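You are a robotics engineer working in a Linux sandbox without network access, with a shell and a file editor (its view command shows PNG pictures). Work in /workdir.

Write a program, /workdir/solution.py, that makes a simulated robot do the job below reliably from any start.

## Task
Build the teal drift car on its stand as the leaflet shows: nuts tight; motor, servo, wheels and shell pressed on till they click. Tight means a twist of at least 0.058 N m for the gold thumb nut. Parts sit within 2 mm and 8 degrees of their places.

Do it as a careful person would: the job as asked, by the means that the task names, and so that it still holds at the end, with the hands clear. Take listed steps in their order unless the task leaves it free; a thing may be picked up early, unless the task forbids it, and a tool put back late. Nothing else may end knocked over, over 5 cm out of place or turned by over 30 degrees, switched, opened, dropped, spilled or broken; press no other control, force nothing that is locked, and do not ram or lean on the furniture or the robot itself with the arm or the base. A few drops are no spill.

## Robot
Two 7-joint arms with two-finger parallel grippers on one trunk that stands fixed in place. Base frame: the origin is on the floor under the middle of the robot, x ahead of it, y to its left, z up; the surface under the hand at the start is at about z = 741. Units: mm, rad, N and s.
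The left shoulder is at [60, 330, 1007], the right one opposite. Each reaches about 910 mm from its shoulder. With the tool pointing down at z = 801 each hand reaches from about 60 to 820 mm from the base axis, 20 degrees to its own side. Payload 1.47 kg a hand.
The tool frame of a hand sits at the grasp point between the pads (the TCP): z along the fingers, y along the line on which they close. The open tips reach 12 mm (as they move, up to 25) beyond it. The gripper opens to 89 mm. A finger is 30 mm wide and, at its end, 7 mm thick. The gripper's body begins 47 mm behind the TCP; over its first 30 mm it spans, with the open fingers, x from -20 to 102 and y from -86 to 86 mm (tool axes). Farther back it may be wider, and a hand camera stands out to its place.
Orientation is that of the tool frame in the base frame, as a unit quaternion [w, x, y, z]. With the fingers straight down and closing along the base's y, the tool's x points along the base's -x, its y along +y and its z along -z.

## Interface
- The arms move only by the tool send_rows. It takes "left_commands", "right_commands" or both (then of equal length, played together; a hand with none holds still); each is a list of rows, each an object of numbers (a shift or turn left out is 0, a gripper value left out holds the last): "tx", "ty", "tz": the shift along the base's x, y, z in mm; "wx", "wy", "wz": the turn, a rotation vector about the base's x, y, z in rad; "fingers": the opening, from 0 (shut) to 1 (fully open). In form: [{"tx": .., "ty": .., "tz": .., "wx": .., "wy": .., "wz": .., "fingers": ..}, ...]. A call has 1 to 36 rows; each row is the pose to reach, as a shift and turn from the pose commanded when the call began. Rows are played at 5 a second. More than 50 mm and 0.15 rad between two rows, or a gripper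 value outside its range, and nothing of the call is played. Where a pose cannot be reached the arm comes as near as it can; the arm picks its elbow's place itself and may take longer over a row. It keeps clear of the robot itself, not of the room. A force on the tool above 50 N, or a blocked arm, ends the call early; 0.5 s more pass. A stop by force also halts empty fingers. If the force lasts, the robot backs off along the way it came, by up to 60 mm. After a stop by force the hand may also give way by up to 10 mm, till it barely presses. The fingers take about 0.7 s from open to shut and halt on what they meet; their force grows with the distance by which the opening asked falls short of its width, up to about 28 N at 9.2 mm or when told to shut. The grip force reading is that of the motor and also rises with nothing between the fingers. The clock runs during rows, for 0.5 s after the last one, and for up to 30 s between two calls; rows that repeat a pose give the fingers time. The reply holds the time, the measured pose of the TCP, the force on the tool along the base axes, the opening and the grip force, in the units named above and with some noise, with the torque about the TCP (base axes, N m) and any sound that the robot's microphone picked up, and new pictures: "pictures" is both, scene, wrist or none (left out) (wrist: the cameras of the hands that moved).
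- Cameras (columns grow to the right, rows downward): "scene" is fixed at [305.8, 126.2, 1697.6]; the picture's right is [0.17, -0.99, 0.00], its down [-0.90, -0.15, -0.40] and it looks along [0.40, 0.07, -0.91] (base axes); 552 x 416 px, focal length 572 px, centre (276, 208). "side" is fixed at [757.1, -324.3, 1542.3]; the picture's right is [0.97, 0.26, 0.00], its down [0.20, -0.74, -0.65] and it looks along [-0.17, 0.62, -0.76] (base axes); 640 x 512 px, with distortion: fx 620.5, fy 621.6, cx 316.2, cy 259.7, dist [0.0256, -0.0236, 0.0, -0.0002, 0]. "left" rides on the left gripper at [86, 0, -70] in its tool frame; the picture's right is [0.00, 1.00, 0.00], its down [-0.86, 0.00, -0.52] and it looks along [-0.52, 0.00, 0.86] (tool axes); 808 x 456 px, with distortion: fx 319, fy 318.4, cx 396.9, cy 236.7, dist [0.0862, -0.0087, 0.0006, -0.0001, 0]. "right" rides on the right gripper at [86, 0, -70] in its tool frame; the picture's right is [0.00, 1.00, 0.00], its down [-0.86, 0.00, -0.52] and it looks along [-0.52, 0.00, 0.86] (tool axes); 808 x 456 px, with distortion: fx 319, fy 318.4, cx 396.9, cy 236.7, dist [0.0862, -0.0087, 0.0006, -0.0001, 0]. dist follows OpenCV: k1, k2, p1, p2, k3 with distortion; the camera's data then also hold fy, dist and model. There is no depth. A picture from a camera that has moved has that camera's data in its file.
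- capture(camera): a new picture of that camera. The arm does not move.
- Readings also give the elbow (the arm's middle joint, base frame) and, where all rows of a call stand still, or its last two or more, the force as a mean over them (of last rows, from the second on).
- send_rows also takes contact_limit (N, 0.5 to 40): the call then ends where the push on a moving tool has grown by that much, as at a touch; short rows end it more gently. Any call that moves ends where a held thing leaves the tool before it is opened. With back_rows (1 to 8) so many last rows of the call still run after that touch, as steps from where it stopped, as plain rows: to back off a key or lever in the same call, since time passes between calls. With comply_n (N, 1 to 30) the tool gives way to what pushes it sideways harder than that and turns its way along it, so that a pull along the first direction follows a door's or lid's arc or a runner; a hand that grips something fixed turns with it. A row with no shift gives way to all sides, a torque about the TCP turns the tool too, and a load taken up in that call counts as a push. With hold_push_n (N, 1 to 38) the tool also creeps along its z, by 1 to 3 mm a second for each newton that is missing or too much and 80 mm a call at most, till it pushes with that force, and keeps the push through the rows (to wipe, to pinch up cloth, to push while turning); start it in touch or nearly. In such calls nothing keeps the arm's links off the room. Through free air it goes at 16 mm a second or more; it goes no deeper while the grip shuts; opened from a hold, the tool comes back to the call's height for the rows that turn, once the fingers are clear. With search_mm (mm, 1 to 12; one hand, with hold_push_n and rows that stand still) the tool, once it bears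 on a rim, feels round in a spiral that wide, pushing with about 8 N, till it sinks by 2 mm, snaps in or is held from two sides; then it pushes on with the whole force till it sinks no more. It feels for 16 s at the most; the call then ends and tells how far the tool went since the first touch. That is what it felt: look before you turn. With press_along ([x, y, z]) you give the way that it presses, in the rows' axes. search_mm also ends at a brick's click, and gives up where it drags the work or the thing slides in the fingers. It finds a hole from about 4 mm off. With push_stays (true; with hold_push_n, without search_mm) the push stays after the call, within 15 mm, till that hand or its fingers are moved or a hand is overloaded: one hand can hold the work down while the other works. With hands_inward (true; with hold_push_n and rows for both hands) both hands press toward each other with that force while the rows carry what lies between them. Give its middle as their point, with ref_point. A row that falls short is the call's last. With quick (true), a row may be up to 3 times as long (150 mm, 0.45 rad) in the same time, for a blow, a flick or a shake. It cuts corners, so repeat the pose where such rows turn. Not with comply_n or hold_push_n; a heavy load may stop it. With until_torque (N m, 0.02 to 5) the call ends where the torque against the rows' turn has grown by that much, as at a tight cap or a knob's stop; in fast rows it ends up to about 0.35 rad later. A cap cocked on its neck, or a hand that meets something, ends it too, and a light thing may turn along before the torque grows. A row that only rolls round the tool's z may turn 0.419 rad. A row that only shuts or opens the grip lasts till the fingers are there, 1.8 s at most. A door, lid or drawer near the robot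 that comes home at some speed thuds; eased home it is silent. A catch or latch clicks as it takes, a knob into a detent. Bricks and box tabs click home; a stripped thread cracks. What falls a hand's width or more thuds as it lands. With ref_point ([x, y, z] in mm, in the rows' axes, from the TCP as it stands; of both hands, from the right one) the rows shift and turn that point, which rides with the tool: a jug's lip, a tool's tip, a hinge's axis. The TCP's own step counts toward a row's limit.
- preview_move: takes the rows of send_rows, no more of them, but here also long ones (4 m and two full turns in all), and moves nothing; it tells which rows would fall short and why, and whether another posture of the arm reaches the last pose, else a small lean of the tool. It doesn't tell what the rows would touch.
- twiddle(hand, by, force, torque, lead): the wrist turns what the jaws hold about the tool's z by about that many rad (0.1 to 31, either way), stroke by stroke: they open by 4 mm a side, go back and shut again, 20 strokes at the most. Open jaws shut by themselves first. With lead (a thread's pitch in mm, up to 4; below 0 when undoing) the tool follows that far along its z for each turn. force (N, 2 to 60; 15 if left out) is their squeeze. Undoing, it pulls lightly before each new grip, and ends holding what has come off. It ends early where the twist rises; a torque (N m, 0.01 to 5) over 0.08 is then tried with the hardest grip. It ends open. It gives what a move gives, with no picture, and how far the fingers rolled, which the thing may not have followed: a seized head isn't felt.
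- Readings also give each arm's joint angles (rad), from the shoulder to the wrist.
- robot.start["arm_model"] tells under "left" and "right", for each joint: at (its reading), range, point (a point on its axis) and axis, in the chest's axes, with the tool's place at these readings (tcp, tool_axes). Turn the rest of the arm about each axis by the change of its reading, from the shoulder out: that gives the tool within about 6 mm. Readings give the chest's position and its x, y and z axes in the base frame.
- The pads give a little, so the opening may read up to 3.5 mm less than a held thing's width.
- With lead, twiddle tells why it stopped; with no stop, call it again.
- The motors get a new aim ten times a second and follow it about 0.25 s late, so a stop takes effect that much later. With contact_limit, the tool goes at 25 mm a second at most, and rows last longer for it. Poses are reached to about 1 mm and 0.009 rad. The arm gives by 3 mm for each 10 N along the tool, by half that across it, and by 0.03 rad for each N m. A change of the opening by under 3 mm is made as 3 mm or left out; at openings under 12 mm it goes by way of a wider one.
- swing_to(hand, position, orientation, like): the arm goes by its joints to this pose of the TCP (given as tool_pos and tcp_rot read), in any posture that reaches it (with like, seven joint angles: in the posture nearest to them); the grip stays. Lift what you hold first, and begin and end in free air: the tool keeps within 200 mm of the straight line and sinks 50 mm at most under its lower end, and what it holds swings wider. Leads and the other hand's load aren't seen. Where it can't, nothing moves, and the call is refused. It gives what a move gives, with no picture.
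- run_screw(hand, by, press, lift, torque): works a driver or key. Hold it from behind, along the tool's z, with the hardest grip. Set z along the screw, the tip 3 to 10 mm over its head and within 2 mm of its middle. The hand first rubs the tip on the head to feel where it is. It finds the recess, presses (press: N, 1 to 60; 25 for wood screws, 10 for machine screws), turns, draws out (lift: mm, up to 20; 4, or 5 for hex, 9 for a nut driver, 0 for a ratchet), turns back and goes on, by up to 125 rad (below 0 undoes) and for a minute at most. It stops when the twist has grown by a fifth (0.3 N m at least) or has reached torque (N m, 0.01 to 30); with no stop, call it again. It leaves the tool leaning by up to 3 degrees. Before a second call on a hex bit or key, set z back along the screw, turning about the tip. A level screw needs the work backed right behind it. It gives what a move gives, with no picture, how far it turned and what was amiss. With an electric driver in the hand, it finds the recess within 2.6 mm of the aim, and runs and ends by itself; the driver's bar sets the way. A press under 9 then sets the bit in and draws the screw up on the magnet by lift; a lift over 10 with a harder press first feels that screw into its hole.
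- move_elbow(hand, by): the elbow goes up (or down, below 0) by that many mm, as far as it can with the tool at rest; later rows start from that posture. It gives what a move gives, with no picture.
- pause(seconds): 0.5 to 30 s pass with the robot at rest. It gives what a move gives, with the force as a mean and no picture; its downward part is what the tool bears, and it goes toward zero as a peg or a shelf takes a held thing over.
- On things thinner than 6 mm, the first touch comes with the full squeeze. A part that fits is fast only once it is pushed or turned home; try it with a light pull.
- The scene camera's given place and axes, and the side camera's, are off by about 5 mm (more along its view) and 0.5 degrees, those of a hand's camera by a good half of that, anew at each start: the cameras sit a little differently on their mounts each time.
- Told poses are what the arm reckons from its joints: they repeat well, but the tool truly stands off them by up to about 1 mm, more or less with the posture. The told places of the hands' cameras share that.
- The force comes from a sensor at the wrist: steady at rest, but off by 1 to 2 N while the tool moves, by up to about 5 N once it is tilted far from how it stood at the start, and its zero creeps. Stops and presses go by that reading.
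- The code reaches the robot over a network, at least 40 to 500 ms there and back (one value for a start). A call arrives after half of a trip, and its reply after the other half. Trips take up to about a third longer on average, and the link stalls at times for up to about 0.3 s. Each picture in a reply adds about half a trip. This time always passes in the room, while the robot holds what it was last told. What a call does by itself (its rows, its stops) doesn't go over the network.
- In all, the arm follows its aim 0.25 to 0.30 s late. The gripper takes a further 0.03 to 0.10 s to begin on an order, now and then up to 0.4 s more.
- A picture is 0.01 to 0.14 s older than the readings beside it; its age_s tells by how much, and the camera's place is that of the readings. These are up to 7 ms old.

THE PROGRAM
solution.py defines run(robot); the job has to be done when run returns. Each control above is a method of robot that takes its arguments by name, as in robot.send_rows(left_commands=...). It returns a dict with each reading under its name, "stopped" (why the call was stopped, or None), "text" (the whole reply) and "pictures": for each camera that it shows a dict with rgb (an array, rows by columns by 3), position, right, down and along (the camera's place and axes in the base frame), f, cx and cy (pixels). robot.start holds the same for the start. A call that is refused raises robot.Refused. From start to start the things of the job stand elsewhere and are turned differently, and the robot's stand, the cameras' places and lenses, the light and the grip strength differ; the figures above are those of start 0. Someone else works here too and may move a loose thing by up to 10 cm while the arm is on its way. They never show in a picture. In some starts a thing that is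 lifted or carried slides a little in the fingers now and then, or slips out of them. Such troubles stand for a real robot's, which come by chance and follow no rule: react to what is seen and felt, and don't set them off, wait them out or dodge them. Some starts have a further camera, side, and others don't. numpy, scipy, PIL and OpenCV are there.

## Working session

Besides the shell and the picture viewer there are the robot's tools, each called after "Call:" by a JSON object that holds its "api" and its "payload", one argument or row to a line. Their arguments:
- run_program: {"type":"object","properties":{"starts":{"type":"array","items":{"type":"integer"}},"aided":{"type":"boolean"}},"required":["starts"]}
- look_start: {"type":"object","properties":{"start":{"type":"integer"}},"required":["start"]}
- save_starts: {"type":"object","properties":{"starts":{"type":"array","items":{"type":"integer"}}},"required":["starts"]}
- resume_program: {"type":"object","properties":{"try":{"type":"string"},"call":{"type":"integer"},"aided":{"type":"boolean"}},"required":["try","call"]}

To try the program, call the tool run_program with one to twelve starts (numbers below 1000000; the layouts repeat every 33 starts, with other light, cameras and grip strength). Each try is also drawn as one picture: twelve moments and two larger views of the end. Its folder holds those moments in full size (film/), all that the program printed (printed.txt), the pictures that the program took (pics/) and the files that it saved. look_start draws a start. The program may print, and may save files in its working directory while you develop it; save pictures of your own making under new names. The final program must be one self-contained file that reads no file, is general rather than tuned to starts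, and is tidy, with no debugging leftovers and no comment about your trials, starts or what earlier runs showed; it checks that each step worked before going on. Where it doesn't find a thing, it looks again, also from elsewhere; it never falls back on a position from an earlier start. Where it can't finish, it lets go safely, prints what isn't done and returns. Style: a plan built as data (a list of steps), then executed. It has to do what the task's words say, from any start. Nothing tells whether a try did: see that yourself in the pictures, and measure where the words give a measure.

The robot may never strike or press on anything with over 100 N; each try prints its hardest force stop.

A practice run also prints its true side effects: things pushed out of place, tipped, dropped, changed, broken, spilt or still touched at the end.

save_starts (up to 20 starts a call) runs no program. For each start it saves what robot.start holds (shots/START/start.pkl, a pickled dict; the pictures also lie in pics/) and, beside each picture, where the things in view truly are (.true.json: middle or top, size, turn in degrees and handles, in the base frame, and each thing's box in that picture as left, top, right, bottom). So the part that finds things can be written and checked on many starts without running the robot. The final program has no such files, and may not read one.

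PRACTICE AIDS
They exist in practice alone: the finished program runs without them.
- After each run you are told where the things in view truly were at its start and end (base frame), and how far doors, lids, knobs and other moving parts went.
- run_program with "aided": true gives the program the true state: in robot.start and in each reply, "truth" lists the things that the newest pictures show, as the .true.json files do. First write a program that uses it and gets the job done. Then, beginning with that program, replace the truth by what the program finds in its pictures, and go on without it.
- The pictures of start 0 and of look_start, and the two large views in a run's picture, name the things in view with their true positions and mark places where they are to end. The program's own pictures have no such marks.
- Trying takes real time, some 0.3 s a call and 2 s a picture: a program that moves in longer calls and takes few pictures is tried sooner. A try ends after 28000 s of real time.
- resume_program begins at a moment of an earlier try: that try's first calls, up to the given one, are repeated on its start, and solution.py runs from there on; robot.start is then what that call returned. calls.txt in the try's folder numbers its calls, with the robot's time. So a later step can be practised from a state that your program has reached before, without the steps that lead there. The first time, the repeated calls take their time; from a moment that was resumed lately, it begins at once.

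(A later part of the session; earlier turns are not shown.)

```bash
cd /workdir && cat src/h_steps.py
```

```text
# ---------------------------------------------------------------- looking round

def sight(eye, target, right):
    """The tool's pose that puts its camera at the eye, looking at the target."""
    along = unit(np.subtract(target, eye))
    right = unit(right - along * (right @ along))
    return pose(eye, np.array([right, np.cross(along, right), along]).T) @ inv(CAMERA)


TABLE_SIGHTS = [sight((-130, 140, 215), (-155, 140, -55), -Y), sight((40, 130, 225), (40, 130, -55), -Y),
                sight((30, -130, 225), (30, -130, -55), -Y), sight((-130, -140, 215), (-155, -140, -55), -Y)]
CAR_SIGHTS = [sight((0, 75, 125), (0, 0, 0), X), sight((0, -75, 125), (0, 0, 0), -X)]
FURTHER_SIGHTS = [sight((-100, -250, 215), (-100, -280, -55), -Y), sight((-230, 0, 200), (-260, 0, -55), -Y),
                  sight((-170, 0, 130), (-60, 0, -55), -Y), sight((90, 220, 200), (170, 260, -55), -Y),
                  sight((110, 0, 190), (130, 0, -55), -Y), sight((40, -170, 200), (160, -240, -55), -Y)]
RIGHT_SIGHTS = [sight((-120, -200, 150), (-120, -200, -55), -Y), sight((-60, -200, 120), (-60, -240, -55), X),
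                sight((-60, -270, 120), (-60, -200, -55), -X)]
STOCK = {SHELL: 1, DECK: 1, RACK: 2, REST: 1, BATTERY: 1, BUMPER: 1, CONTROLLER: 1, SERVO: 1, MOTOR: 1, NUT: 2, WHEEL: 4}


class Scout:
    """Moves the arms through the room, and keeps the room up to date from what they see."""

    def __init__(self, robot):
        self.robot, self.room, self.fallen = robot, None, set()
        self.arms = self.left, self.right = Arm(robot, 'left'), Arm(robot, 'right')

    def travel(self, arm, goal, joints, attempts=3):
        """Swings an arm to a pose; with a load, a short way at a time. Without a way, it tries from higher up."""
        try:
            for frame, posture in route(arm, self.room, goal, joints):
                places = arm.model.forward(np.linspace(arm.joints, posture, 9))[0][:, :3, 3]
                pieces = int(np.linalg.norm(np.diff(places, axis=0), axis=1).sum() // 70) + 1 if arm.load else 1
                postures = np.linspace(arm.joints, posture, pieces + 1)[1:]
                for piece in zip([*arm.model.forward(postures)[0][:-1], frame], postures):
                    arm.swing(*piece)
        except NoWay as trouble:
            note('  NOWAY', trouble, arm.joints, joints)  # DEV
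            if attempts == 1:
                raise
            self.rise(arm)
            self.travel(arm, goal, joints, attempts - 1)

    def stops(self, arm, tools):
        """Those of the poses in which the arm can be, each with its posture."""
        costs, postures = arm_costs(arm, self.room, np.array(tools), np.array(tools))
        return [(tool, posture) for tool, posture, cost in zip(tools, postures, costs) if np.isfinite(cost)]

    def park(self, arm):
        place = (330, -540, 1020) if arm is self.right else (400, self.room.car[1, 3] + 150, 1000)
        if np.linalg.norm(arm.tool[:3, 3] - place) > 10:
            for stop in self.stops(arm, [pose(place, FINGERS_DOWN)]):
                self.travel(arm, *stop)

    def rise(self, arm):
        if arm.tool[2, 3] < self.room.car[2, 3] + 70:
            arm.move(shifted(arm.tool, 30 * Z), speed=40, contact_limit=8)

    def pictures(self, arm, stops):
        """A picture from each of the stops that the arm gets to."""
        views = []
        if stops and not arm.load and arm.opening < WIDEST:
            arm.grip(WIDEST)
        for stop in stops:
            with suppress(NoWay):
                self.travel(arm, *stop)
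                views.append(arm.look())
        return views

    def look_from(self, arm, sights):
        """Pictures from sights that are given from the car."""
        return self.pictures(arm, self.stops(arm, [shifted(tool, self.room.car[:3, 3]) for tool in sights])) if sights else []

    def calibrate(self, arm, sights):
        views = self.look_from(arm, sights)
        arm.mount, level, count = calibrate(views, self.room.level)
        if count < 200:
            raise Trouble('the grid of the mat does not show')
        for view in views:
            view.frame = view.told @ arm.mount
        arm.calibrated = True
        note('calibrated', arm.hand, step_between(np.eye(4), arm.mount), level, count, len(views))  # DEV
        return views, level

    def make_ready(self, arm):
        """Takes the other arm out of the way, and gets to know this one's camera."""
        self.park(self.left if arm is self.right else self.right)
        if not arm.calibrated:
            self.calibrate(arm, RIGHT_SIGHTS)

    def look_round(self, place, size):
        """Pictures of a place from close by and from all round, by the arm that is better placed for it."""
        plans = {arm: viewpoints(arm, self.room, place, size) for arm in self.arms}
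        arm = min(plans, key=lambda arm: plans[arm][0] + 10 * (arm is self.right))
        self.make_ready(arm)
        views = self.pictures(arm, plans[arm][1])
        for view in views: keep(view, 'round', place=place)  # DEV
        self.park(self.right)
        return views

    def find_stand(self):
        """Finds the chassis, first roughly from the fixed camera, then from close by."""
        if self.room:
            self.park(self.left)
        scene = View(self.robot.capture(camera='scene')['pictures']['scene'])
        car, _ = find_car([scene], (660, 150, TABLE_LEVEL + Room.STAND_HEIGHT), 180, 3)
        self.room = Room(pose((*car[:2, 3], TABLE_LEVEL + Room.STAND_HEIGHT)))
        self.park(self.right)
        views, level = self.calibrate(self.left, TABLE_SIGHTS + CAR_SIGHTS)
        car, _ = find_car(views, (*car[:2, 3], level + Room.STAND_HEIGHT), 45, 1)
        car, share = max((fit_edges(views[-2:], CHASSIS.shape, shifted(car, (x, y, 0)), (1, 1, 1, 0.5, 0.5, 1),
                                    reaches=(4, 3, 2, 1.5, 1.2)) for x in (-2.5, 0, 2.5) for y in (-5, -2.5, 0, 2.5, 5)),
                         key=lambda fit: fit[1])
        note('car', fmt(car), share)  # DEV
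        if share < 0.5:
            raise Trouble('the chassis is not found')
        self.room.car, self.room.level = car, level
        self.take_stock(views)

    def take_stock(self, views=None):
        """Finds all that is not yet on the car. Where something is missing, it looks again from elsewhere."""
        room, examined = self.room, []
        views = views or self.look_from(self.left, TABLE_SIGHTS + CAR_SIGHTS)
        for sights in ([], FURTHER_SIGHTS):
            views += self.look_from(self.left, sights)
            room.things = [thing for thing in room.things if thing.seat or thing is self.left.load]
            for kind, count in STOCK.items():
                for thing in find_lying(room, kind, views, count - room.count(kind)):
                    room.things.append(thing)
                    if kind is RACK:
                        room.things += find_in_rack(room, thing, views)
                    elif kind is DECK and thing.frame[2, 3] > room.level + 6:
                        thing.support = Thing(REST, shifted(thing.frame, -DECK.rests[1][:3, 3]), list(views))
                        room.things.append(thing.support)
                    elif kind is WHEEL:
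                        self.fallen.add(WHEEL)
            for kind in STOCK:
                if kind in self.fallen or (sights and kind.grips and room.count(kind) < STOCK[kind]):
                    self.find_strays(kind, views, examined)
            note_stock(self, views)  # DEV
            if all(room.count(kind) >= count for kind, count in STOCK.items() if kind.grips):
                return

    def find_strays(self, kind, views, examined):
        """Looks from all round at the parts of a kind that may lie anyhow, then at places where a missing one may be.

        `examined` keeps the places looked at with their pictures, for the next call.
        """
        room = self.room

        def examine(place):
            near = next((near for at, near in examined if np.linalg.norm(at - place) < 10), None)
            if near is None:
                near = self.look_round(place, kind.size)
                examined.append((place, near))
            found = find_fallen(room, kind, near, place) if near else (None, 0)
            note('  examined', kind.name, place, found[0] and fmt(found[0].frame), found[1])  # DEV
            return found

        for thing in room.loose(kind):
            room.things.remove(thing)
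            found, share = examine(thing.middle)
            if share > SURE_EVIDENCE:
                stays = thing.support and evidence(kind, found.views, thing.frame, room.screens()) > 0.85 * share
                room.things.append(thing if stays else found)
            elif not found and kind is not WHEEL:
                room.things.append(thing)
        for place in suspects(room, kind, views)[:4] if room.count(kind) < STOCK[kind] else ():
            if room.count(kind) < STOCK[kind]:
                found, share = examine(place)
                room.things += [found] if share > SURE_EVIDENCE else []

    def shows(self, thing, view):
        note('  shows', evidence(thing.kind, [view], thing.frame, self.room.screens(thing, thing.support)))  # DEV
        return evidence(thing.kind, [view], thing.frame, self.room.screens(thing, thing.support)) > LEAST_EVIDENCE / 2

    def confirm(self, thing, view):
        """Checks from close by that a thing lies where it was seen, and which way round."""
        room, kind, support = self.room, thing.kind, thing.support
        screens = room.screens(thing, support)
        if not self.shows(thing, view):
            raise Trouble(f'the {kind.name} is not where it was')
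        views = thing.views = thing.views + [view]
        if kind is WHEEL and support:
            before = support.frame
            support.frame = settle(room, RACK, support.views + [view], before, room.screens(support), 2)
            for wheel in room.things:
                if wheel.support is support:
                    wheel.frame = support.frame @ inv(before) @ wheel.frame
        else:
            about = pose(thing.middle)
            starts = [thing.frame] + [about @ pose(turn=Z * np.pi) @ inv(about) @ thing.frame] * (kind.spins == 1 and kind not in self.fallen)
            options = [settle(room, kind, views, frame, screens, 2.5) for frame in starts]
            note('  options', [round(evidence(kind, [view], frame, screens), 2) for frame in options])  # DEV
            thing.frame = max(options, key=lambda frame: evidence(kind, [view], frame, screens))
            if support:
                support.frame = shifted(thing.frame, -DECK.rests[1][:3, 3])
        if kind is WHEEL and spokes_side(views, thing.frame, screens) < -0.03:
            thing.frame = thing.frame @ OVER

    def refit_car(self, *views):
        """The chassis as it shows in these views; it has some play on its stand."""
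        load = self.left.load
        screens = [(thing.kind.shape, thing.frame) for thing in self.room.things if thing.seat]
        screens += [(load.kind.shape, views[0].tool @ load.held)] if load else []
        car, share = fit_edges(views, CHASSIS.shape, self.room.car, (0.5, 0.5, 0.3, 0.2, 0.2, 0.7), screens, (4, 3, 2, 1.5))
        note('  car', step_between(self.room.car, car), share)  # DEV
        return car if share > 0.4 else self.room.car


# ---------------------------------------------------------------- handling parts

IN_HAND, SLID = (0.25, 0.5, 2, 0.5, 1, 0.8), (0.3, 0.5, 2, 0.5, 6, 0.8)
PROBES = [(0, 0), (1.2, 0), (-1.2, 0), (0, 1.2), (0, -1.2), (2.4, 0), (-2.4, 0),
          (1.4, 1.4), (-1.4, -1.4), (1.4, -1.4), (-1.4, 1.4), (0, 0)]


def squared(held, grip):
    """The pose that a thing takes between the pads: in their middle, its faces flat on them."""
    across, middle = held[:3, grip.axis], grip.face.mean(0)
    turn = rot(np.cross(across, Y * np.sign(across[1]))) @ held[:3, :3]
    return pose(apply(held, middle) * [1, 0, 1] - turn @ middle, turn)


def fit_in_hand(view, kind, held):
    """The pose of a held thing: about as it was gripped or, where that shows clearly, slid down between the pads."""
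    down, fits = view.tool[:3, :3] @ (view.tool[2, :3] * [-1, 0, -1]), []
    for slide, spread in itertools.product((0, 2.5, 5, 7.5), (IN_HAND, SLID)):
        frame, share = fit_edges([view], kind.shape, shifted(view.tool @ held, slide * down), freedoms(held, spread))
        fits.append((share / 4 + evidence(kind, [view], frame) - 0.08 * (slide > 0) - 0.14 * (spread is SLID), frame))
    return max(fits, key=lambda fit: fit[0])[1]


class Handler(Scout):
    """Takes parts, lays them down and brings them to their seats."""

    def refit_load(self, arm):
        """Looks how the load sits in the fingers now."""
        thing, view = arm.load, arm.look()
        frame = thing.frame = fit_in_hand(view, thing.kind, thing.held)
        note('  held', (inv(view.tool) @ frame)[:3, 3] - thing.held[:3, 3], rotvec(inv(view.tool) @ frame @ inv(thing.held)) * 100, evidence(thing.kind, [view], frame), arm.width)  # DEV
        keep(view, 'held', kind=thing.kind.name, at=frame, before=view.tool @ thing.held, width=arm.width)  # DEV
        return view, inv(view.tool) @ frame

    def take(self, stance):
        """Takes a thing where it lies. Returns False where a close look calls for another stance."""
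        arm, thing, grip, room = stance.arm, stance.thing, stance.grip, self.room
        note_take(self, stance)  # DEV
        arm.grip(stance.opening)
        self.travel(arm, stance.path[-1], stance.joints)
        thing.frame = stance.frame
        self.confirm(thing, arm.look())
        note('  hover', step_between(stance.frame, thing.frame))  # DEV
        keep(thing.views[-1], 'hover', kind=thing.kind.name, at=thing.frame)  # DEV
        path = thing.frame @ inv(stance.frame) @ stance.path
        clear = hand_costs(room.obstacles(thing), hand_spans(grip.width, stance.opening), path[None], 0)
        if gap(thing.frame, stance.frame)[1] > 0.2 or not np.isfinite(clear[0]):
            return False
        arm.tare()
        if not arm.move(path[2], path[1], contact_limit=5):
            raise Trouble('the hand met something')
        spread = freedoms(thing.frame, (1, 1, 0.1, 0.1, 0.1, 2))
        view, before = arm.look(), thing.frame
        thing.frame, share = fit_edges([view], thing.kind.shape, thing.frame, spread, room.screens(thing), (3, 2, 1.5))
        note('  near', step_between(before, thing.frame), share)  # DEV
        keep(view, 'near', kind=thing.kind.name, at=thing.frame)  # DEV
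        if not self.shows(thing, view):
            raise Trouble(f'the {thing.kind.name} is not where it was')
        path = thing.frame @ inv(stance.frame) @ stance.path
        arm.tare()
        arm.move(shifted(path[0], -Z * bool(room.pinch(thing))), speed=20, contact_limit=4)
        reached = gap(arm.tool, path[0])[0] < 2
        note('  down', step_between(path[0], arm.tool), arm.force, arm.stopped and 'stop')  # DEV
< truncated lines 276-317 >
... arm):
        """Lays the load on the table, whichever way up the grasp allows."""
        thing = arm.load
        lays = [stance for rest in thing.kind.rests if not rest[2, 3] and abs(rest[2, thing.grip.axis]) < 0.5
                for stance in lay_stances(arm, self.room, thing, rest, thing.grip, inv(thing.held)[None], np.zeros(1),
                                          self.left.model.shoulder)]
        if not lays:
            raise Trouble(f'there is no place to lay the {thing.kind.name}')
        self.lay(min(lays, key=lambda stance: stance.cost))

    def relocate(self, take, lay):
        self.make_ready(take.arm)
        if self.take(take):
            self.lay(lay)
        self.park(self.right)

    def shove(self, stance):
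        """Pushes a thing aside, gently, with the shut fingers."""
        arm, path = stance.arm, stance.path
        note(' shove', arm.hand, fmt(path[3]), path[0][:3, 3], stance.cost)  # DEV
        self.make_ready(arm)
        arm.grip(0)
        self.travel(arm, path[-1], stance.joints)
        arm.look()
        arm.tare()
        arm.move(path[4], path[3], speed=15, contact_limit=2)
        short = max(arm.tool[2, 3] - path[3][2, 3], 0)
        if short < 3:
            arm.move(shifted(path[0], short * Z), speed=20, contact_limit=4)
        note('  shoved', arm.tool[:3, 3], arm.force, arm.stopped and 'stop')  # DEV
        arm.move(*path[3:])

    def fetch(self, seat):
        """Gets a part for the seat into the left hand. One that lies awkwardly is first laid somewhere better."""
        room, moved = self.room, False
        for _ in range(6):
            things = room.loose(seat.kind)
            if not things:
                raise Trouble(f'no {seat.kind.name} is in sight')
            if len(room.missed) > 2:
                break
            takes = direct_takes(self.left, room, things, seat)
            moves = None
            if not takes or (takes[0].cost > 4.3 and not moved):
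                options = (relocation(self.arms, room, thing, rest, thorough) for thorough in (False, True)[:2 - bool(takes)] for thing in things
                           for rest in thing.better_rests() + [thing.rest()] * (not moved))
                moves = next(filter(None, options), None)
            if moves and not (takes and takes[0].cost < moves[0].cost + 1.5):
                note(' relocating to', fmt(moves[1].frame), moves[1].cost, takes[0].cost if takes else None)  # DEV
                self.relocate(*moves)
                moved = True
            elif not takes:
                break
            elif self.take(takes[0]):
                return
        room.missed = []
        options = sorted((stance for thing in things for stance in shoves(self.arms, room, thing)), key=lambda stance: stance.cost)
        if options:
            self.shove(next((stance for stance in options[:8] if frees(self.arms, room, stance)), options[0]))
        raise Mishap(f'the {seat.kind.name} cannot be taken where it lies')

    def feel(self, seat, goal, out):
        """Moves the load in along the way out till it bears. Returns how far out it still is."""
        arm = self.left

        def depth():
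            return (arm.tool - goal)[:3, 3] @ out

        arm.tare()
        if not arm.move(shifted(goal, out * (seat.short or -1)), speed=8, contact_limit=3):
            for _ in range(4):
                if depth() < seat.short + 0.5 or arm.force @ out > 0.7 * seat.push:
                    break
                arm.lean(-out * seat.push, goal)
        note('  felt', (arm.tool - goal)[:3, 3], arm.force, arm.sounds)  # DEV
        return depth()

    def insert(self, seat):
        """Brings the load over its seat by sight and into it by feel. Returns the seat's pose and the tool's there."""
        arm, thing, room = self.left, self.left.load, self.room
        options = seat_stances(arm, room, thing, seat, inv(thing.held)[None], np.zeros(1), thing.grip.width, least=-1)
        if not options:
            self.put_down(arm)
            raise Trouble(f'the {thing.kind.name} sits badly in the fingers')
        stance, way, out = options[0], seat.way(room.car), room.car[:3, :3] @ seat.out
        place = inv(room.car) @ shifted(stance.frame, -out * seat.short)
        self.travel(arm, stance.path[-1], stance.joints)
        for _ in range(2):
            view, held = self.refit_load(arm)
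            frame = self.refit_car(view) @ place
            goal = frame @ inv(held)
            arm.move(shifted(goal, way[1]), speed=40)
        thing.held = held
        checkpoint(self, 'over')  # DEV
        doubt = unit(np.cross(out, np.cross(view.eye - frame[:3, 3], out)))
        depths, arm.sounds = [], []
        for along, across in PROBES:
            aim = shifted(goal, along * doubt + across * np.cross(out, doubt))
            if depths:
                arm.move(shifted(arm.tool, out * (seat.entry + 1.5 - depths[-1])), shifted(aim, way[1]), speed=25)
            depths.append(self.feel(seat, aim, out))
            if min(depths) > seat.entry + 3.5:
                break
            if depths[-1] < seat.caught or depths[-1] < np.median(depths) - 1.6 or arm.clicked:
                return room.car @ place, aim
        arm.move(shifted(arm.tool, out * (seat.entry + 2.5 - depths[-1])), stance.path[-1], speed=40)
        raise Trouble(f'the {thing.kind.name} does not find its seat')

    def inspect(self, thing, proud=0):
        """Checks that a part sits in its seat, or that much above it. One view tells nothing along its line of
        sight; where it leaves doubt, more are taken."""
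        kind, room, views = thing.kind, self.room, [self.left.look()]
        for sights in ([], CAR_SIGHTS):
            views += self.look_from(self.left, sights)
            change = self.refit_car(*views) @ inv(room.car)
            frame = change @ shifted(thing.frame, Z * proud)
            screens = [(shape, change @ at) for shape, at in room.screens(thing)]
            found, share = fit_edges(views, kind.shape, frame, (2, 2, 1.5, 5, 5, 5), screens, (7, 5, 3, 2, 1.5))
            off, ray = apply(found, kind.middle) - apply(frame, kind.middle), unit(views[0].eye - frame[:3, 3])
            distance, angle = np.linalg.norm(off if sights else np.cross(off, ray)), kind.apart(frame, found)[1]
            shown = evidence(kind, views, found, screens)
            note('  inspect', off, round(distance, 2), round(angle / DEG, 1), share, shown)  # DEV
            keep(views[-1], 'inspect', kind=kind.name, at=found, before=frame)  # DEV
            if shown > LEAST_EVIDENCE and distance < (2.5 if sights else 1.5) and angle < (8 if sights else 6) * DEG:
                return
        thing.frame, thing.seat = found, None
        raise Mishap(f'the {kind.name} does not sit right')


# ---------------------------------------------------------------- making parts fast

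TWIST = 0.085
THREAD = 0.7
MOST_TURN = 70


class Builder(Handler):
    """Carries out steps."""

    def push_till_click(self, square, way, most):
        """Pushes harder and harder till it clicks, then eases off."""
        arm = self.left
        for push in range(8, most + 1, 4):
            if arm.clicked:
                break
            arm.lean(way * push, square)
            note('  push', push, (arm.tool - square)[:3, 3], arm.force, arm.sounds)  # DEV
        arm.lean(0 * way, square)
        return arm.clicked

    def push_home(self, step, goal):
        """Clicks a part home while the fingers hold it. A push from the side also holds the car down in its cradle."""
        out = self.room.car[:3, :3] @ step.seat.out
        if not self.push_till_click(goal, -unit(out + 0.2 * Z), 28):
            self.left.move(*[shifted(goal, by) for by in step.seat.way(self.room.car)], speed=25)
            raise Trouble(f'the {step.seat.kind.name} does not click')

    def press_home(self, step, thing):
        """Clicks a part home under the tips of the shut fingers."""
        arm = self.left
        if arm.clicked:
            return
        options = press_stances(arm, self.room, thing, step.point)
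        if not options:
            raise Trouble(f'the {thing.kind.name} cannot be pressed')
        path = options[0].path
        arm.grip(0)
        self.travel(arm, path[-1], options[0].joints)
        path = self.refit_car(arm.look()) @ inv(self.room.car) @ path
        arm.move(path[1])
        arm.tare()
        arm.move(shifted(path[0], -Z), speed=8, contact_limit=3)
        clicked = self.push_till_click(arm.tool, -Z, 32)
        arm.move(path[2], path[3], speed=40)
        if not clicked:
            raise Trouble(f'the {thing.kind.name} does not click')

    def screw_down(self, step, thing):
        """Turns a nut, stroke by stroke within the room that the fingers have, till it twice bears the twist."""
        arm, room = self.left, self.room
        options = screw_stances(arm, room, thing, step.seat)
        if not options:
            raise Trouble('the nut cannot be turned')
        stance, low, high = options[0]
        arm.grip(stance.opening)
        self.travel(arm, stance.path[-1], stance.joints)
        goal = self.refit_car(arm.look()) @ inv(room.car) @ stance.path[0]
        note('  rolls', low, high, fmt(stance.grasp))  # DEV
        checkpoint(self, 'screw')  # DEV
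        arm.tare()
        if not arm.move(goal, speed=25, contact_limit=5):
            raise Trouble('the hand met something')
        borne = 0
        for _ in range(int(MOST_TURN / max(high - low, 0.3))):
            arm.follow(arm.line(arm.aim, goal @ pose(turn=Z * low), 100, 0.4))
            borne = borne + 1 if arm.twiddle(high - low, TWIST, THREAD) else 0
            note('  stroke', (arm.tool - goal)[:3, 3], self.robot.last['text'].split('fingers rolled')[-1].replace('\n', ' '), arm.sounds)  # DEV
            if borne == 2:
                break
        arm.move(shifted(arm.aim, 35 * Z), speed=40)
        if borne < 2:
            raise Trouble('the nut does not come tight')
        self.inspect(thing)

    def put_on(self, step):
        """Fetches a part, sets it on its seat and lets go of it."""
        arm, seat = self.left, step.seat
        if not arm.load:
            self.fetch(seat)
        thing = arm.load
        frame, goal = self.insert(seat)
        if step.held:
            step.held(self, step, goal)
        else:
            arm.lean(0 * Z, goal)
        self.let_go(arm, 5)
        thing.seat, thing.frame = seat, frame
        arm.move(shifted(arm.aim, 20 * seat.out), shifted(arm.aim, 20 * seat.out * [1, 1, 0] + 35 * Z), speed=40)
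        if not step.held:
            self.inspect(thing, step.proud)
        return thing

    def seated(self, step):
        """The part that is on the step's seat, if any; one that was given up for lost may turn out to sit there."""
        room, seat = self.room, step.seat
        for thing, share in itertools.product(() if step.held else room.loose(seat.kind), (0, 0.5, 1)):
            distance, angle = seat.kind.apart(thing.frame, room.car @ shifted(seat.frame, share * step.proud * Z))
            if distance < 1.9 and angle < 7 * DEG:
                thing.seat, thing.frame = seat, room.car @ seat.frame
        return next((thing for thing in room.things if thing.seat is seat), None)

    def recover(self):
        """Gets the hands clear after some trouble, and finds out where everything is now."""
        for arm in self.arms:
            self.rise(arm)
        if self.right.load:
            self.put_down(self.right)
        self.park(self.right)
        if not self.left.load:
            self.take_stock()

    def carry_out(self, step, attempts=8):
        for attempt in range(attempts):
            try:
                if not self.room or not self.room.things:
                    self.find_stand()
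                elif attempt:
                    self.recover()
                if attempt and attempt % 2 == 0 and self.left.load:
                    self.put_down(self.left)
                thing = self.seated(step) or self.put_on(step)
                if step.after:
                    step.after(self, step, thing)
                return True
            except Trouble as trouble:
                print(f'{step.text}: {trouble}')
                if isinstance(trouble, Mishap):
                    self.fallen.add(step.seat.kind)
                note('TROUBLE', trouble)  # DEV
        return False

    def withdraw(self, attempts=3):
        """Lays down what is still held and takes the hands clear."""
        for arm, _ in itertools.product(self.arms, range(attempts)):
            try:
                self.rise(arm)
                if arm.load:
                    self.put_down(arm)
                self.park(arm)
            except Trouble as trouble:
                print(f'withdrawing: {trouble}')


# ---------------------------------------------------------------- the plan

@dataclass
class Step:
    """A step of the leaflet: where its part goes, and what makes it fast while `held` or `after` letting go.
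    Till then it stands `proud` of its seat; `point` is where to press it."""
    text: str
    seat: Seat
    held: object = None
    after: object = None
    proud: float = 0
    point: tuple = (0, 0, 0)


def across_car(x):
    return pose((x, 0, FLOOR), -Z * np.pi / 2)


PLAN = [
    Step('press the motor in', Seat(MOTOR, across_car(62.47), 3.5, 2.7), after=Builder.press_home, proud=1.4, point=(0, 0, 15.85)),
    Step('press the servo in', Seat(SERVO, across_car(-32.07), 3.5, 2.7), after=Builder.press_home, proud=1.4, point=(2, 0, 14.27)),
    Step('set the speed controller in', Seat(CONTROLLER, across_car(12.9), 3.5, 2)),
    Step('set the battery in', Seat(BATTERY, across_car(-5.6), 3.5, 2)),
    Step('set the bumper on its pins', Seat(BUMPER, across_car(-67.55), 11, 5, push=6)),
    Step('set the top deck on its studs', Seat(DECK, pose((np.mean(STUDS), 0, SHOULDER)), 10, 7.3, short=6, grips=2,
                                               pitches=range(-35, 36, 5), offsets=range(-8, 9, 2), push=3)),
    *[Step(f'tighten the {end} nut', Seat(NUT, pose((x, 0, 15.2)), 8.2, 6.2, push=3),
           after=Builder.screw_down, proud=4.1) for end, x in zip(('front', 'rear'), STUDS)],
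    *[Step(f'press the {end} {side} wheel on',
           Seat(WHEEL, pose((x, s * 26, AXLE_Z), -s * X * np.pi / 2), 6, 3.4, out=s * Y, pitches=range(-130, 131, 10),
                offsets=(0, -4, 4, -8, 8, -12, 12)), held=Builder.push_home)
      for side, s in (('right', 1), ('left', -1)) for end, x in zip(('front', 'rear'), AXLES)],
    Step('press the shell on', Seat(SHELL, pose((-2.1, 0, 4)), 14, 6, offsets=(0, -8, 8)), held=Builder.push_home)]


def run(robot):
    builder, left_to_do = Builder(robot), list(PLAN)
    while left_to_do and builder.carry_out(left_to_do[0]):
        left_to_do.pop(0)
    builder.withdraw()
    for step in left_to_do:
        print(f'not done: {step.text}')
```

```bash
cd /workdir && cat src/e_arm.py
```

```text
# ---------------------------------------------------------------- boxes and the robot's own shape

class Boxes:
    """Oriented boxes, made from (x, y, z) ranges in a frame."""

    def __init__(self, spans=(), frame=np.eye(4)):
        spans = np.array(spans, float).reshape(-1, 3, 2)
        self.centres, self.halves = apply(frame, spans.mean(2)), np.ptp(spans, axis=2) / 2
        self.axes = np.broadcast_to(frame[:3, :3], (len(spans), 3, 3))

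    def __add__(self, other):
        total = Boxes()
        for name in ('centres', 'halves', 'axes'):
            setattr(total, name, np.concatenate([getattr(self, name), getattr(other, name)]))
        return total

    def distance(self, points):
        """From each point to each box."""
        x, y, z = (abs(points @ axis.T - (axis * self.centres).sum(1)) - half
                   for axis, half in zip(self.axes.transpose(2, 0, 1), self.halves.T))
        outside = np.sqrt(np.maximum(x, 0) ** 2 + np.maximum(y, 0) ** 2 + np.maximum(z, 0) ** 2)
        return outside + np.minimum(np.maximum(np.maximum(x, y), z), 0)

    def clearance(self, spans, frames, most=20):
        """The least gap to boxes with these ranges in each of the frames, by separating axes."""
        own = Boxes(spans)
        centres = own.centres @ frames[:, :3, :3].transpose(0, 2, 1) + frames[:, None, :3, 3]
        frame, mine, other = np.nonzero(self.distance(centres) - np.linalg.norm(own.halves, axis=1)[:, None] < most)
        turn = np.tensordot(frames[:, :3, :3], self.axes, (1, 1))[frame, :, other].transpose(1, 2, 0).copy()
        offset = np.einsum('nck,nc->kn', frames[frame, :3, :3], self.centres[other] - centres[frame, mine])
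        a, b, size = own.halves.T[:, mine], self.halves.T[:, other], abs(turn)
        gaps = np.maximum(abs(offset) - a - (size * b).sum(1),
                          abs((offset[:, None] * turn).sum(0)) - b - (size * a[:, None]).sum(0)).max(0)
        near, one, two = gaps < most, [1, 2, 0], [2, 0, 1]
        turn, size, offset, a, b = turn[..., near], size[..., near], offset[:, None, near], a[:, None, near], b[:, near]
        edges = (abs(offset[two] * turn[one] - offset[one] * turn[two]) - a[one] * size[two] - a[two] * size[one]
                 - b[one] * size[:, two] - b[two] * size[:, one] - 1e-3) / np.sqrt(np.maximum(1 - size ** 2, 1e-8))
        edges[size > 0.9999] = -np.inf
        least = np.full(len(frames), float(most))
        np.minimum.at(least, frame[near], np.maximum(gaps[near], edges.max((0, 1))))
        return least


WIDEST = 88.8
STRAIGHT = 0.62
CAMERA = pose((86.3, 0, -69.7), orthonormal(np.array([Y, (-0.856, 0, -0.517), (-0.517, 0, 0.856)]).T))
LINKS = [(1, (0, 0, 0), (0, 75, 0), 45), (1, (0, 70, 20), (0, 70, 110), 45), (1, (0, 70, 110), (0, 0, 190), 50),
         (2, (0, 0, 190), (52, 0, 293), 52), (3, (52, 0, 293), (52, 75, 293), 50), (3, (52, 75, 293), (0, 75, 370), 48),
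         (3, (0, 75, 370), (-25, 0, 400), 48), (4, (-25, 0, 400), (-25, 0, 480), 45),
         (4, (-25, 0, 480), (-25, 68, 570), 32), (4, (-25, 62, 570), (-25, 62, 645), 36),
         (5, (-25, 0, 635), (-101, 0, 635), 50), (5, (-101, 0, 610), (-101, 0, 730), 42)]


def tip_depth(width):
    """How far the finger tips reach beyond the TCP at that opening."""
    return np.sqrt(55 ** 2 - (width / 2 - 8.93) ** 2) - 29.74


def pad_spans(narrow, wide):
    """The room that the pads take as they move between two openings, in the tool's frame."""
    depths = tip_depth(np.linspace(narrow, wide, 5))
    tip, root, inner, outer = depths.max(), depths.min() - 39, narrow / 2, wide / 2
    layers = [(15, outer + 6.5, tip - 2.5), (12.5, outer + 6.5, tip), (8.5, outer + 11.5, tip - 7.5)]
    return [(both(x), (s * inner, s * y), (root, z)) for x, y, z in layers for s in (-1, 1)]


def hand_spans(narrow, wide):
    """The same for the whole hand; all but the pads are given some mm to spare."""
    tip = tip_depth(np.linspace(narrow, wide, 5)).max()
    levers = [(both(x), (s * (narrow / 2 - 1), s * (wide / 2 + y)), (-90, tip - z))
              for x, y, z in ((16, 21, 39), (16, 34, 47), (10, 52, 57)) for s in (-1, 1)]
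    return pad_spans(narrow, wide) + levers + [
        (both(26), both(53), (-80, -44)), (both(36), both(53), (-160, -80)), ((-59, 0), both(20), (-125, -75)),
        ((0, 80), both(10), (-130, -82)), ((64, 107), both(19), (-102, -59))]


class Kinematics:
    """An arm's joints as screws, taken back to the posture in which all of them read zero."""

    def __init__(self, model, chest):
        self.limits = np.array(model['range'], float)
        self.set_screws(unit(np.array(model['axis'], float)), np.array(model['point'], float) + chest)
        back = self.links(-np.array([model['at']], float))[0]
        self.tool = back[6] @ pose(np.array(model['tcp']) + chest, orthonormal(np.array(model['tool_axes']).T))
        self.set_screws((back[:, :3, :3] @ self.axes[..., None])[..., 0],
                        np.array([apply(frame, point) for frame, point in zip(back, self.points)]))
        self.shoulder = self.points[1]
        mirror = np.array([1, np.sign(self.shoulder[1]), 1])
        balls = [(link, *(self.shoulder + mirror * point), 1, radius)
                 for link, start, stop, radius in LINKS for point in np.linspace(start, stop, 4)]
        self.balls = np.array(balls)

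    def set_screws(self, axes, points):
        self.axes, self.points, self.screws = axes, points, np.zeros((7, 4, 4))
        self.screws[:, :3, :3] = np.cross(np.eye(3), axes[:, None])
        self.screws[:, :3, 3] = np.cross(points, axes)

    def links(self, joints):
        """How each link has moved from the zero posture, for each row of joint angles."""
        angles = joints[..., None, None]
        moves = np.eye(4) + np.sin(angles) * self.screws + (1 - np.cos(angles)) * (self.screws @ self.screws)
        for k in range(1, 7):
            moves[:, k] = moves[:, k - 1] @ moves[:, k]
        return moves

    def forward(self, joints):
        """The tool's poses and Jacobians."""
        links = self.links(joints)
        tools = links[:, 6] @ self.tool
        axes = (links[..., :3, :3] @ self.axes[..., None])[..., 0]
        points = (links[..., :3, :3] @ self.points[..., None])[..., 0] + links[..., :3, 3]
        return tools, np.concatenate([np.cross(axes, tools[:, None, :3, 3] - points), axes], 2).transpose(0, 2, 1)

    def seeds(self, goals, swivel):
        """Postures to start the search from: elbow up, the tool down and turned like the goal."""
        side, away = self.axes[0, 2], goals[:, :3, 3] - self.shoulder
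        joints = np.tile([0, 0.5, swivel, 1.5, 0, 1.1, 0], (len(goals), 1))
        joints[:, 0] = np.sign(side) * heading(away.T) - 0.7 * swivel
        relative = self.forward(joints)[0][:, :3, :3].transpose(0, 2, 1) @ goals[:, :3, :3]
        roll = np.arctan2(relative[:, 1, 0] - relative[:, 0, 1], relative[:, 0, 0] + relative[:, 1, 1])
        joints[:, 6] = roll * np.sign(self.axes[6] @ self.tool[:3, 2])
        return joints

    def solve(self, goals, joints, rounds=12):
        """Postures for the goals that keep the third joint of the given ones, and which of them get there."""
        joints, free = np.array(joints, float), [0, 1, 3, 4, 5, 6]
        for _ in range(rounds):
            tools, slopes = self.forward(joints)
            slopes = slopes[:, :, free] / np.repeat([300, 1], 3)[:, None]
            errors = np.c_[(goals[:, :3, 3] - tools[:, :3, 3]) / 300,
                           Rotation.from_matrix(goals[:, :3, :3] @ tools[:, :3, :3].transpose(0, 2, 1)).as_rotvec()]
            across, size = slopes.transpose(0, 2, 1), (errors ** 2).sum(1)
            step = np.linalg.solve(across @ slopes + (1e-4 + 0.1 * size[:, None, None]) * np.eye(6),
                                   across @ errors[..., None])[..., 0]
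            joints[:, free] += step / np.maximum(1, abs(step).max(1, keepdims=True) / 0.5)
            joints = np.clip(joints, self.limits[:, 0] + 0.1, self.limits[:, 1] - 0.1)
            joints[:, 3] = np.maximum(joints[:, 3], STRAIGHT)
        return joints, size < 1e-6

    def gaps(self, joints, boxes):
        """The gap to the boxes all along the arm's links, for each posture."""
        centres = self.links(joints)[:, self.balls[:, 0].astype(int), :3] @ self.balls[:, 1:5, None]
        return boxes.distance(centres[..., 0]).min(2) - self.balls[:, 5]


# ---------------------------------------------------------------- moving an arm

class Arm:
    """One arm: where it was sent (`aim`), where it is (`tool`), what it holds (`load`), feels and hears.

    The told place of its camera is truer than that of its tool; `bias` carries the one over to the other.
    """

    def __init__(self, robot, hand):
        self.robot, self.hand = robot, hand
        self.model = Kinematics(robot.start['arm_model'][hand], np.round(robot.start['chest position']))
        self.mount, self.calibrated = np.eye(4), False
        self.zero, self.bias, self.load, self.sounds = np.zeros(3), np.zeros(3), None, []
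        self.note(robot.start)
        self.aim, self.opening = self.tool, WIDEST

    def note(self, reply):
        def read(name):
            return np.array(reply[f'{self.hand}_{name}'], float)

        self.tool = pose(read('tool_pos') + self.bias, Rotation.from_quat(np.roll(read('tcp_rot'), -1)).as_matrix())
        self.joints, self.width = read('joint angles'), float(read('gripper_width'))
        self.raw_force, self.torque, self.stopped = read('wrist_force'), read('ft_torque'), reply.get('stopped')
        self.sounds += re.findall('[a-z]+', str(reply.get('heard') or ''))

    def call(self, control, may_stop=False, **arguments):
        try:
            self.note(getattr(self.robot, control)(**arguments))
        except self.robot.Refused as refusal:
            raise NoWay(f'a move was refused ({refusal})') from None
        if self.load and ('left the tool' in (self.stopped or '') or self.width < self.load.grip.width - 7):
            self.aim, self.load.held, self.load = self.tool, None, None
            raise Mishap('the part slipped out of the fingers')
        if self.stopped and not may_stop:
            self.aim = self.tool
            raise Trouble(self.stopped.split(';')[0])

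    @property
    def force(self):
        return self.raw_force - self.zero

    @property
    def clicked(self):
        return bool({'snap', 'click'} & set(self.sounds))

    def tare(self):
        self.zero = self.raw_force

    def follow(self, path, openings=(), **limits):
        """Sends the tool through these poses, one a row. Returns whether it got to the end within the limits."""
        rows = [dict(zip(('tx', 'ty', 'tz', 'wx', 'wy', 'wz'), np.r_[
            target[:3, 3] - self.aim[:3, 3], rotvec(target[:3, :3] @ self.aim[:3, :3].T)].tolist())) for target in path]
        for row, opening in zip(rows, openings):
            self.opening = float(np.clip(opening, 0, WIDEST))
            row['fingers'] = self.opening / WIDEST
        self.call('send_rows', bool(limits), **{f'{self.hand}_commands': rows}, **limits)
        if self.stopped:
            passed = [at for ends in zip([self.aim] + path, path) for at in [ends[0]] + self.line(*ends, 1, 0.01)]
            path = [min(passed, key=lambda at: np.linalg.norm(step_between(at, self.tool)))]
        self.aim = path[-1]
        return not self.stopped

    @staticmethod
    def line(start, stop, speed, turn_step=0.12):
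        """The poses of a straight move at that many mm a second."""
        shift, turn = stop[:3, 3] - start[:3, 3], rotvec(stop[:3, :3] @ start[:3, :3].T)
        count = int(np.ceil(max(np.linalg.norm(shift) * 5 / speed, np.linalg.norm(turn) / turn_step, 1)))
        return [pose(start[:3, 3] + shift * k / count, rot(turn * k / count) @ start[:3, :3])
                for k in range(1, count + 1)]

    def move(self, *goals, speed=100, **limits):
        path = [self.aim]
        for goal in goals:
            path += self.line(path[-1], goal, speed)
        path = path[1:] + path[-1:]
        return all(self.follow(path[k:k + 36], **limits) for k in range(0, len(path), 36))

    def grip(self, opening):
        self.follow([self.aim] * 2, [opening] * 2)

    def swing(self, goal, joints):
        quaternion = np.roll(Rotation.from_matrix(goal[:3, :3]).as_quat(), 1)
        self.call('swing_to', hand=self.hand, position=(goal[:3, 3] - self.bias).tolist(),
                  orientation=quaternion.tolist(), like=joints.tolist())
        self.aim = goal

    def twiddle(self, by, torque, lead):
        """Turns what is between the fingers, and lets go. Returns whether the twist rose to that torque."""
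        self.call('twiddle', True, hand=self.hand, by=float(by), torque=torque, lead=lead)
        self.aim, self.opening = self.tool, self.width
        return 'rose to the torque' in (self.stopped or '')

    def lean(self, push, square):
        """Changes the aim so that the tool pushes with that force, and keeps it turned like `square`."""
        change, along = push + self.force, self.tool[:3, 2]
        slopes = self.model.forward(self.joints[None])[1][0]
        give = slopes @ slopes[:3].T @ change / 1e6
        shift = give[:3] + 0.15 * change + 0.1 * along * (along @ change)
        turn = rot(give[3:] + 0.7 * rotvec(square[:3, :3] @ self.tool[:3, :3].T))
        self.move(pose(self.aim[:3, 3] + shift, turn @ self.aim[:3, :3]), speed=15)

    def look(self):
        """A picture from the hand's camera, with the fingers as screens."""
        view = View(self.robot.capture(camera=self.hand)['pictures'][self.hand], self.mount)
        view.tool = view.told @ inv(CAMERA)
        change = view.tool[:3, 3] - self.tool[:3, 3]
        self.tool, self.aim, self.bias = view.tool, shifted(self.aim, change), self.bias + change
        fingers = [block(*span, 'black') for span in hand_spans(self.width, self.width + 5)[:10]]
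        view.screens = [(Shape(fingers, spacing=50), view.tool)]
        return view
```

```bash
cd /workdir && sed -n 270,320p src/h_steps.py; cat dev0.py dev1.py dev2.py
```

```text
            raise Trouble(f'the {thing.kind.name} is not where it was')
        path = thing.frame @ inv(stance.frame) @ stance.path
        arm.tare()
        arm.move(shifted(path[0], -Z * bool(room.pinch(thing))), speed=20, contact_limit=4)
        reached = gap(arm.tool, path[0])[0] < 2
        note('  down', step_between(path[0], arm.tool), arm.force, arm.stopped and 'stop')  # DEV
        if reached:
            arm.grip(grip.width - 10)
        if not reached or not -5 < arm.width - grip.width < 3:
            note('  width', arm.width)  # DEV
            room.missed.append(path[0])
            arm.grip(stance.opening)
            arm.move(*path[1:])
            raise Mishap(f'the fingers missed the {thing.kind.name}')
        thing.held, thing.grip = squared(inv(arm.tool) @ thing.frame, grip), grip
        thing.support, thing.views, arm.load, room.missed = None, [], thing, []
        arm.move(*path[1:], speed=60)
        return True

    def let_go(self, arm, spare):
        thing, arm.load = arm.load, None
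        arm.grip(max(arm.width, thing.grip.width) + spare)
        thing.held = None

    def lay(self, stance):
        """Lays the load down, by touch."""
        arm, thing = stance.arm, stance.arm.load
        self.travel(arm, stance.path[-1], stance.joints)
        _, held = self.refit_load(arm)
        goal = stance.frame @ inv(held)
        arm.tare()
        if arm.move(shifted(goal, 8 * Z), contact_limit=5):
            arm.tare()
            arm.move(shifted(goal, -2 * Z), speed=12, contact_limit=2.5)
        note('  laid', step_between(goal, arm.tool), arm.force, arm.stopped and 'stop')  # DEV
        path = goal @ inv(stance.path[0]) @ stance.path[1:]
        if arm.tool[2, 3] > goal[2, 3] + 4:
            arm.move(*path)
            raise Trouble('something lies where the part was to be laid')
        thing.frame = shifted(stance.frame, (arm.tool - goal)[:3, 3] * [1, 1, 0])
        self.let_go(arm, 8)
        arm.move(*path, speed=60)
        if stance.settles:
            self.fallen.add(thing.kind)
            self.park(self.right)
            self.take_stock()

    def put_down(self, arm):
        """Lays the load on the table, whichever way up the grasp allows."""
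        thing = arm.load
        lays = [stance for rest in thing.kind.rests if not rest[2, 3] and abs(rest[2, thing.grip.axis]) < 0.5


# ---- development layer
import pickle, time, os, sys, traceback
np.set_printoptions(precision=2, suppress=True, linewidth=220)


CAP = 3600


class Spy:
    step = 0

    def __init__(self, robot):
        self.real, self.log, self.count, self.truth = robot, [], 0, robot.start.get('truth')
        self.start, self.Refused = robot.start, robot.Refused
        self.time, self.last = robot.start['time_s'], robot.start; self.t0 = self.time

    def __getattr__(self, name):
        def call(**kw):
            if self.time - self.t0 > CAP: raise SystemError('time cap')
            reply = getattr(self.real, name)(**kw)
            self.count += 1
            self.log.append((name, kw, {k: v for k, v in reply.items() if k != 'pictures'}))
            if reply.get('truth'):
                self.truth = reply['truth']
            if 'left_tool_pos' in reply:
                self.last, self.time = reply, reply['time_s']
            if reply.get('heard'): note('   HEARD', reply['heard'])
            return reply
        return call

    def save(self):
        pickle.dump(self.log, open('log.pkl', 'wb'))


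def truth_things(T):
    K={'controller':CONTROLLER,'battery':BATTERY,'bumper':BUMPER,'deck':DECK,'motor':MOTOR,'servo':SERVO,'nut':NUT,'rack':RACK,'kit wheel':WHEEL,'shell':SHELL}
    out=[];car=None
    for t in T:
        c=np.array(t['centre'],float); yaw=t['yaw']*DEG; z=t['foot_top_z'][0]
        if 'chassis' in t['name']: car=pose((c[0],c[1],z)); continue
        k=next((v for n,v in K.items() if n in t['name']),None)
        if k is None or k is RACK or 'start' in t['name'] or 'rest' in t['name']: continue
        if k in (DECK,SHELL,RACK): yaw+=np.pi/2
        f=pose((c[0],c[1],z),Z*yaw)
        if k is MOTOR: f=f@pose((-2.2,0,0))
        if k is WHEEL: f=pose(c,rot(Z*yaw)@rot(-X*np.pi/2))
        out.append(Thing(k,f))
        if k is DECK: out.append(Thing(REST,shifted(f,-11.05*Z)))
    for sg in (1,-1):
        w=[t for t in out if t.kind is WHEEL and t.frame[1,2]*sg>0]
        if len(w)==2: out.append(Thing(RACK,pose((w[0].frame[:3,3]+w[1].frame[:3,3])/2-16*Z,Z*heading(w[0].frame[:3,0]))))
    return car,out


def true_room(s):
    import glob, json
    T=[]
    for f in glob.glob(f'/workdir/shots/{s%33}/pics/*.true.json'):
        for t in json.load(open(f))['things']:
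            if not any(u['centre']==t['centre'] for u in T): T.append(t)
    CARS={9:(655,125),17:(655,125),18:(655,175),21:(655,125),22:(655,125),24:(655,125),27:(655,125),31:(655,175)}
    car,th=truth_things(T)
    if car is None: car=pose((*CARS[s%33],797))
    room=Room(car); room.things=th
    return room


def start_number():
    return int(os.getcwd().split('start')[-1].split('_')[0])


def fmt(frame):
    return f'{frame[:3,3]} {rotvec(frame)/DEG}'


def keep(view, tag, **extra):
    keep.n = getattr(keep, 'n', 0) + 1
    pickle.dump(dict(rgb=view.rgb, told=view.told, frame=view.frame, tool=view.tool, focal=view.focal, centre=view.centre, dist=view.dist, tag=tag, **extra), open(f'view{keep.n:03d}.pkl', 'wb'))




def note(*words):
    text = ' '.join(f'{w:.2f}' if isinstance(w, (float, np.floating)) else str(w) for w in words)
    spy = getattr(note, 'spy', None)
    if spy is None: return
    with open('notes.txt', 'a') as f: f.write(f'[{spy.count} {spy.time:.0f}s] {text}\n')


def note_stock(job, views):
    for v in views: keep(v, 'survey', level=job.room.level, car=job.room.car, width=job.left.width)
    note('stock', ' '.join(f'{t.kind.name[:5]}({t.middle[0]:.0f},{t.middle[1]:.0f},{t.middle[2]:.0f}{"" if t.frame[2,2]>.9 or t.support else " TIPPED"})' for t in job.room.things if not t.seat and (not job.fallen or t.kind in job.fallen)), 'MISSING', [k.name for k, n in STOCK.items() if job.room.count(k) < n])


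def note_take(job, st):
    g = st.grasp; loc = (st.grip.face.mean(0) - g[:3, 3]) @ g[:3, :3]
    note(f' take {st.thing.kind.name} {st.arm.hand} at {st.thing.middle} cost {st.cost:.1f} axis {st.grip.axis} off {-loc[0]:.0f} depth {tip_depth(st.grip.width)-loc[2]:.1f} tilt {np.degrees(np.arccos(min(1,-st.path[0][2,2]))):.0f} open +{st.opening-st.grip.width:.0f}')


def all_kinds(): return {k.name: k for k in list(globals().values()) if isinstance(k, Kind)}


def checkpoint(job, tag):
    spy = job.robot; th = job.room.things
    st = dict(car=job.room.car, level=job.room.level, fallen=[k.name for k in job.fallen], step=getattr(spy, 'step', 0), model=spy.start['arm_model'], count=spy.count,
              things=[dict(kind=t.kind.name, frame=t.frame, held=t.held, support=th.index(t.support) if t.support in th else None, grip=next((k for k, g in enumerate(t.kind.grips) if g is t.grip), None),
                           seat=next((k for k, s in enumerate(PLAN) if s.seat is t.seat), None)) for t in th],
              arms={a.hand: dict(mount=a.mount, calibrated=a.calibrated, bias=a.bias, aim=a.aim, opening=a.opening, zero=a.zero, sounds=list(a.sounds), load=th.index(a.load) if a.load else None) for a in job.arms})
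    pickle.dump(st, open(f'state_{spy.count:04d}_{tag}.pkl', 'wb'))


def restore(robot, path):
    st = pickle.load(open(path, 'rb'))
    robot.start = dict(robot.start, arm_model=st['model']); robot.count = st['count']
    robot.start['chest position'] = [0, 0, 1007]
    job = Builder(robot); kinds = all_kinds()
    job.room = Room(st['car']); job.room.level = st['level']; job.fallen = {kinds[n] for n in st['fallen']}
    th = job.room.things = [Thing(kinds[d['kind']], d['frame'], held=d['held'], grip=None if d['grip'] is None else kinds[d['kind']].grips[d['grip']], seat=None if d['seat'] is None else PLAN[d['seat']].seat) for d in st['things']]
    for t, d in zip(th, st['things']): t.support = None if d['support'] is None else th[d['support']]
    for a in job.arms:
        d = st['arms'][a.hand]
        for k, v in d.items(): setattr(a, k, v)
        a.load = None if d['load'] is None else th[d['load']]
        a.note(robot.start)
    return job, st['step']


real_run, real_carry = run, Builder.carry_out


real_route = route


def route(arm, room, goal, joints):
    try:
        return real_route(arm, room, goal, joints)
    except Trouble:
        checkpoint(route.job, 'route'); pickle.dump((arm.hand, goal, joints), open(f'goal_{route.job.robot.count:04d}.pkl', 'wb'))
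        raise


def dev_carry(self, step, *a, **k):
    self.robot.step = next(k for k, s in enumerate(PLAN) if s is step)
    note('==', step.text); route.job = self
    if self.room: checkpoint(self, f'step{self.robot.step}')
    return real_carry(self, step, *a, **k)


Builder.carry_out = dev_carry


def run(robot):
    robot = note.spy = Spy(robot); t0 = time.time()
    try:
        globals().get('experiment', real_run)(robot)
    except Exception:
        traceback.print_exc(file=sys.stdout); note(traceback.format_exc())
    note('END cpu', time.process_time(), 'wall', time.time() - t0, 'MB', __import__('resource').getrusage(0).ru_maxrss // 1024)
    robot.save()
```

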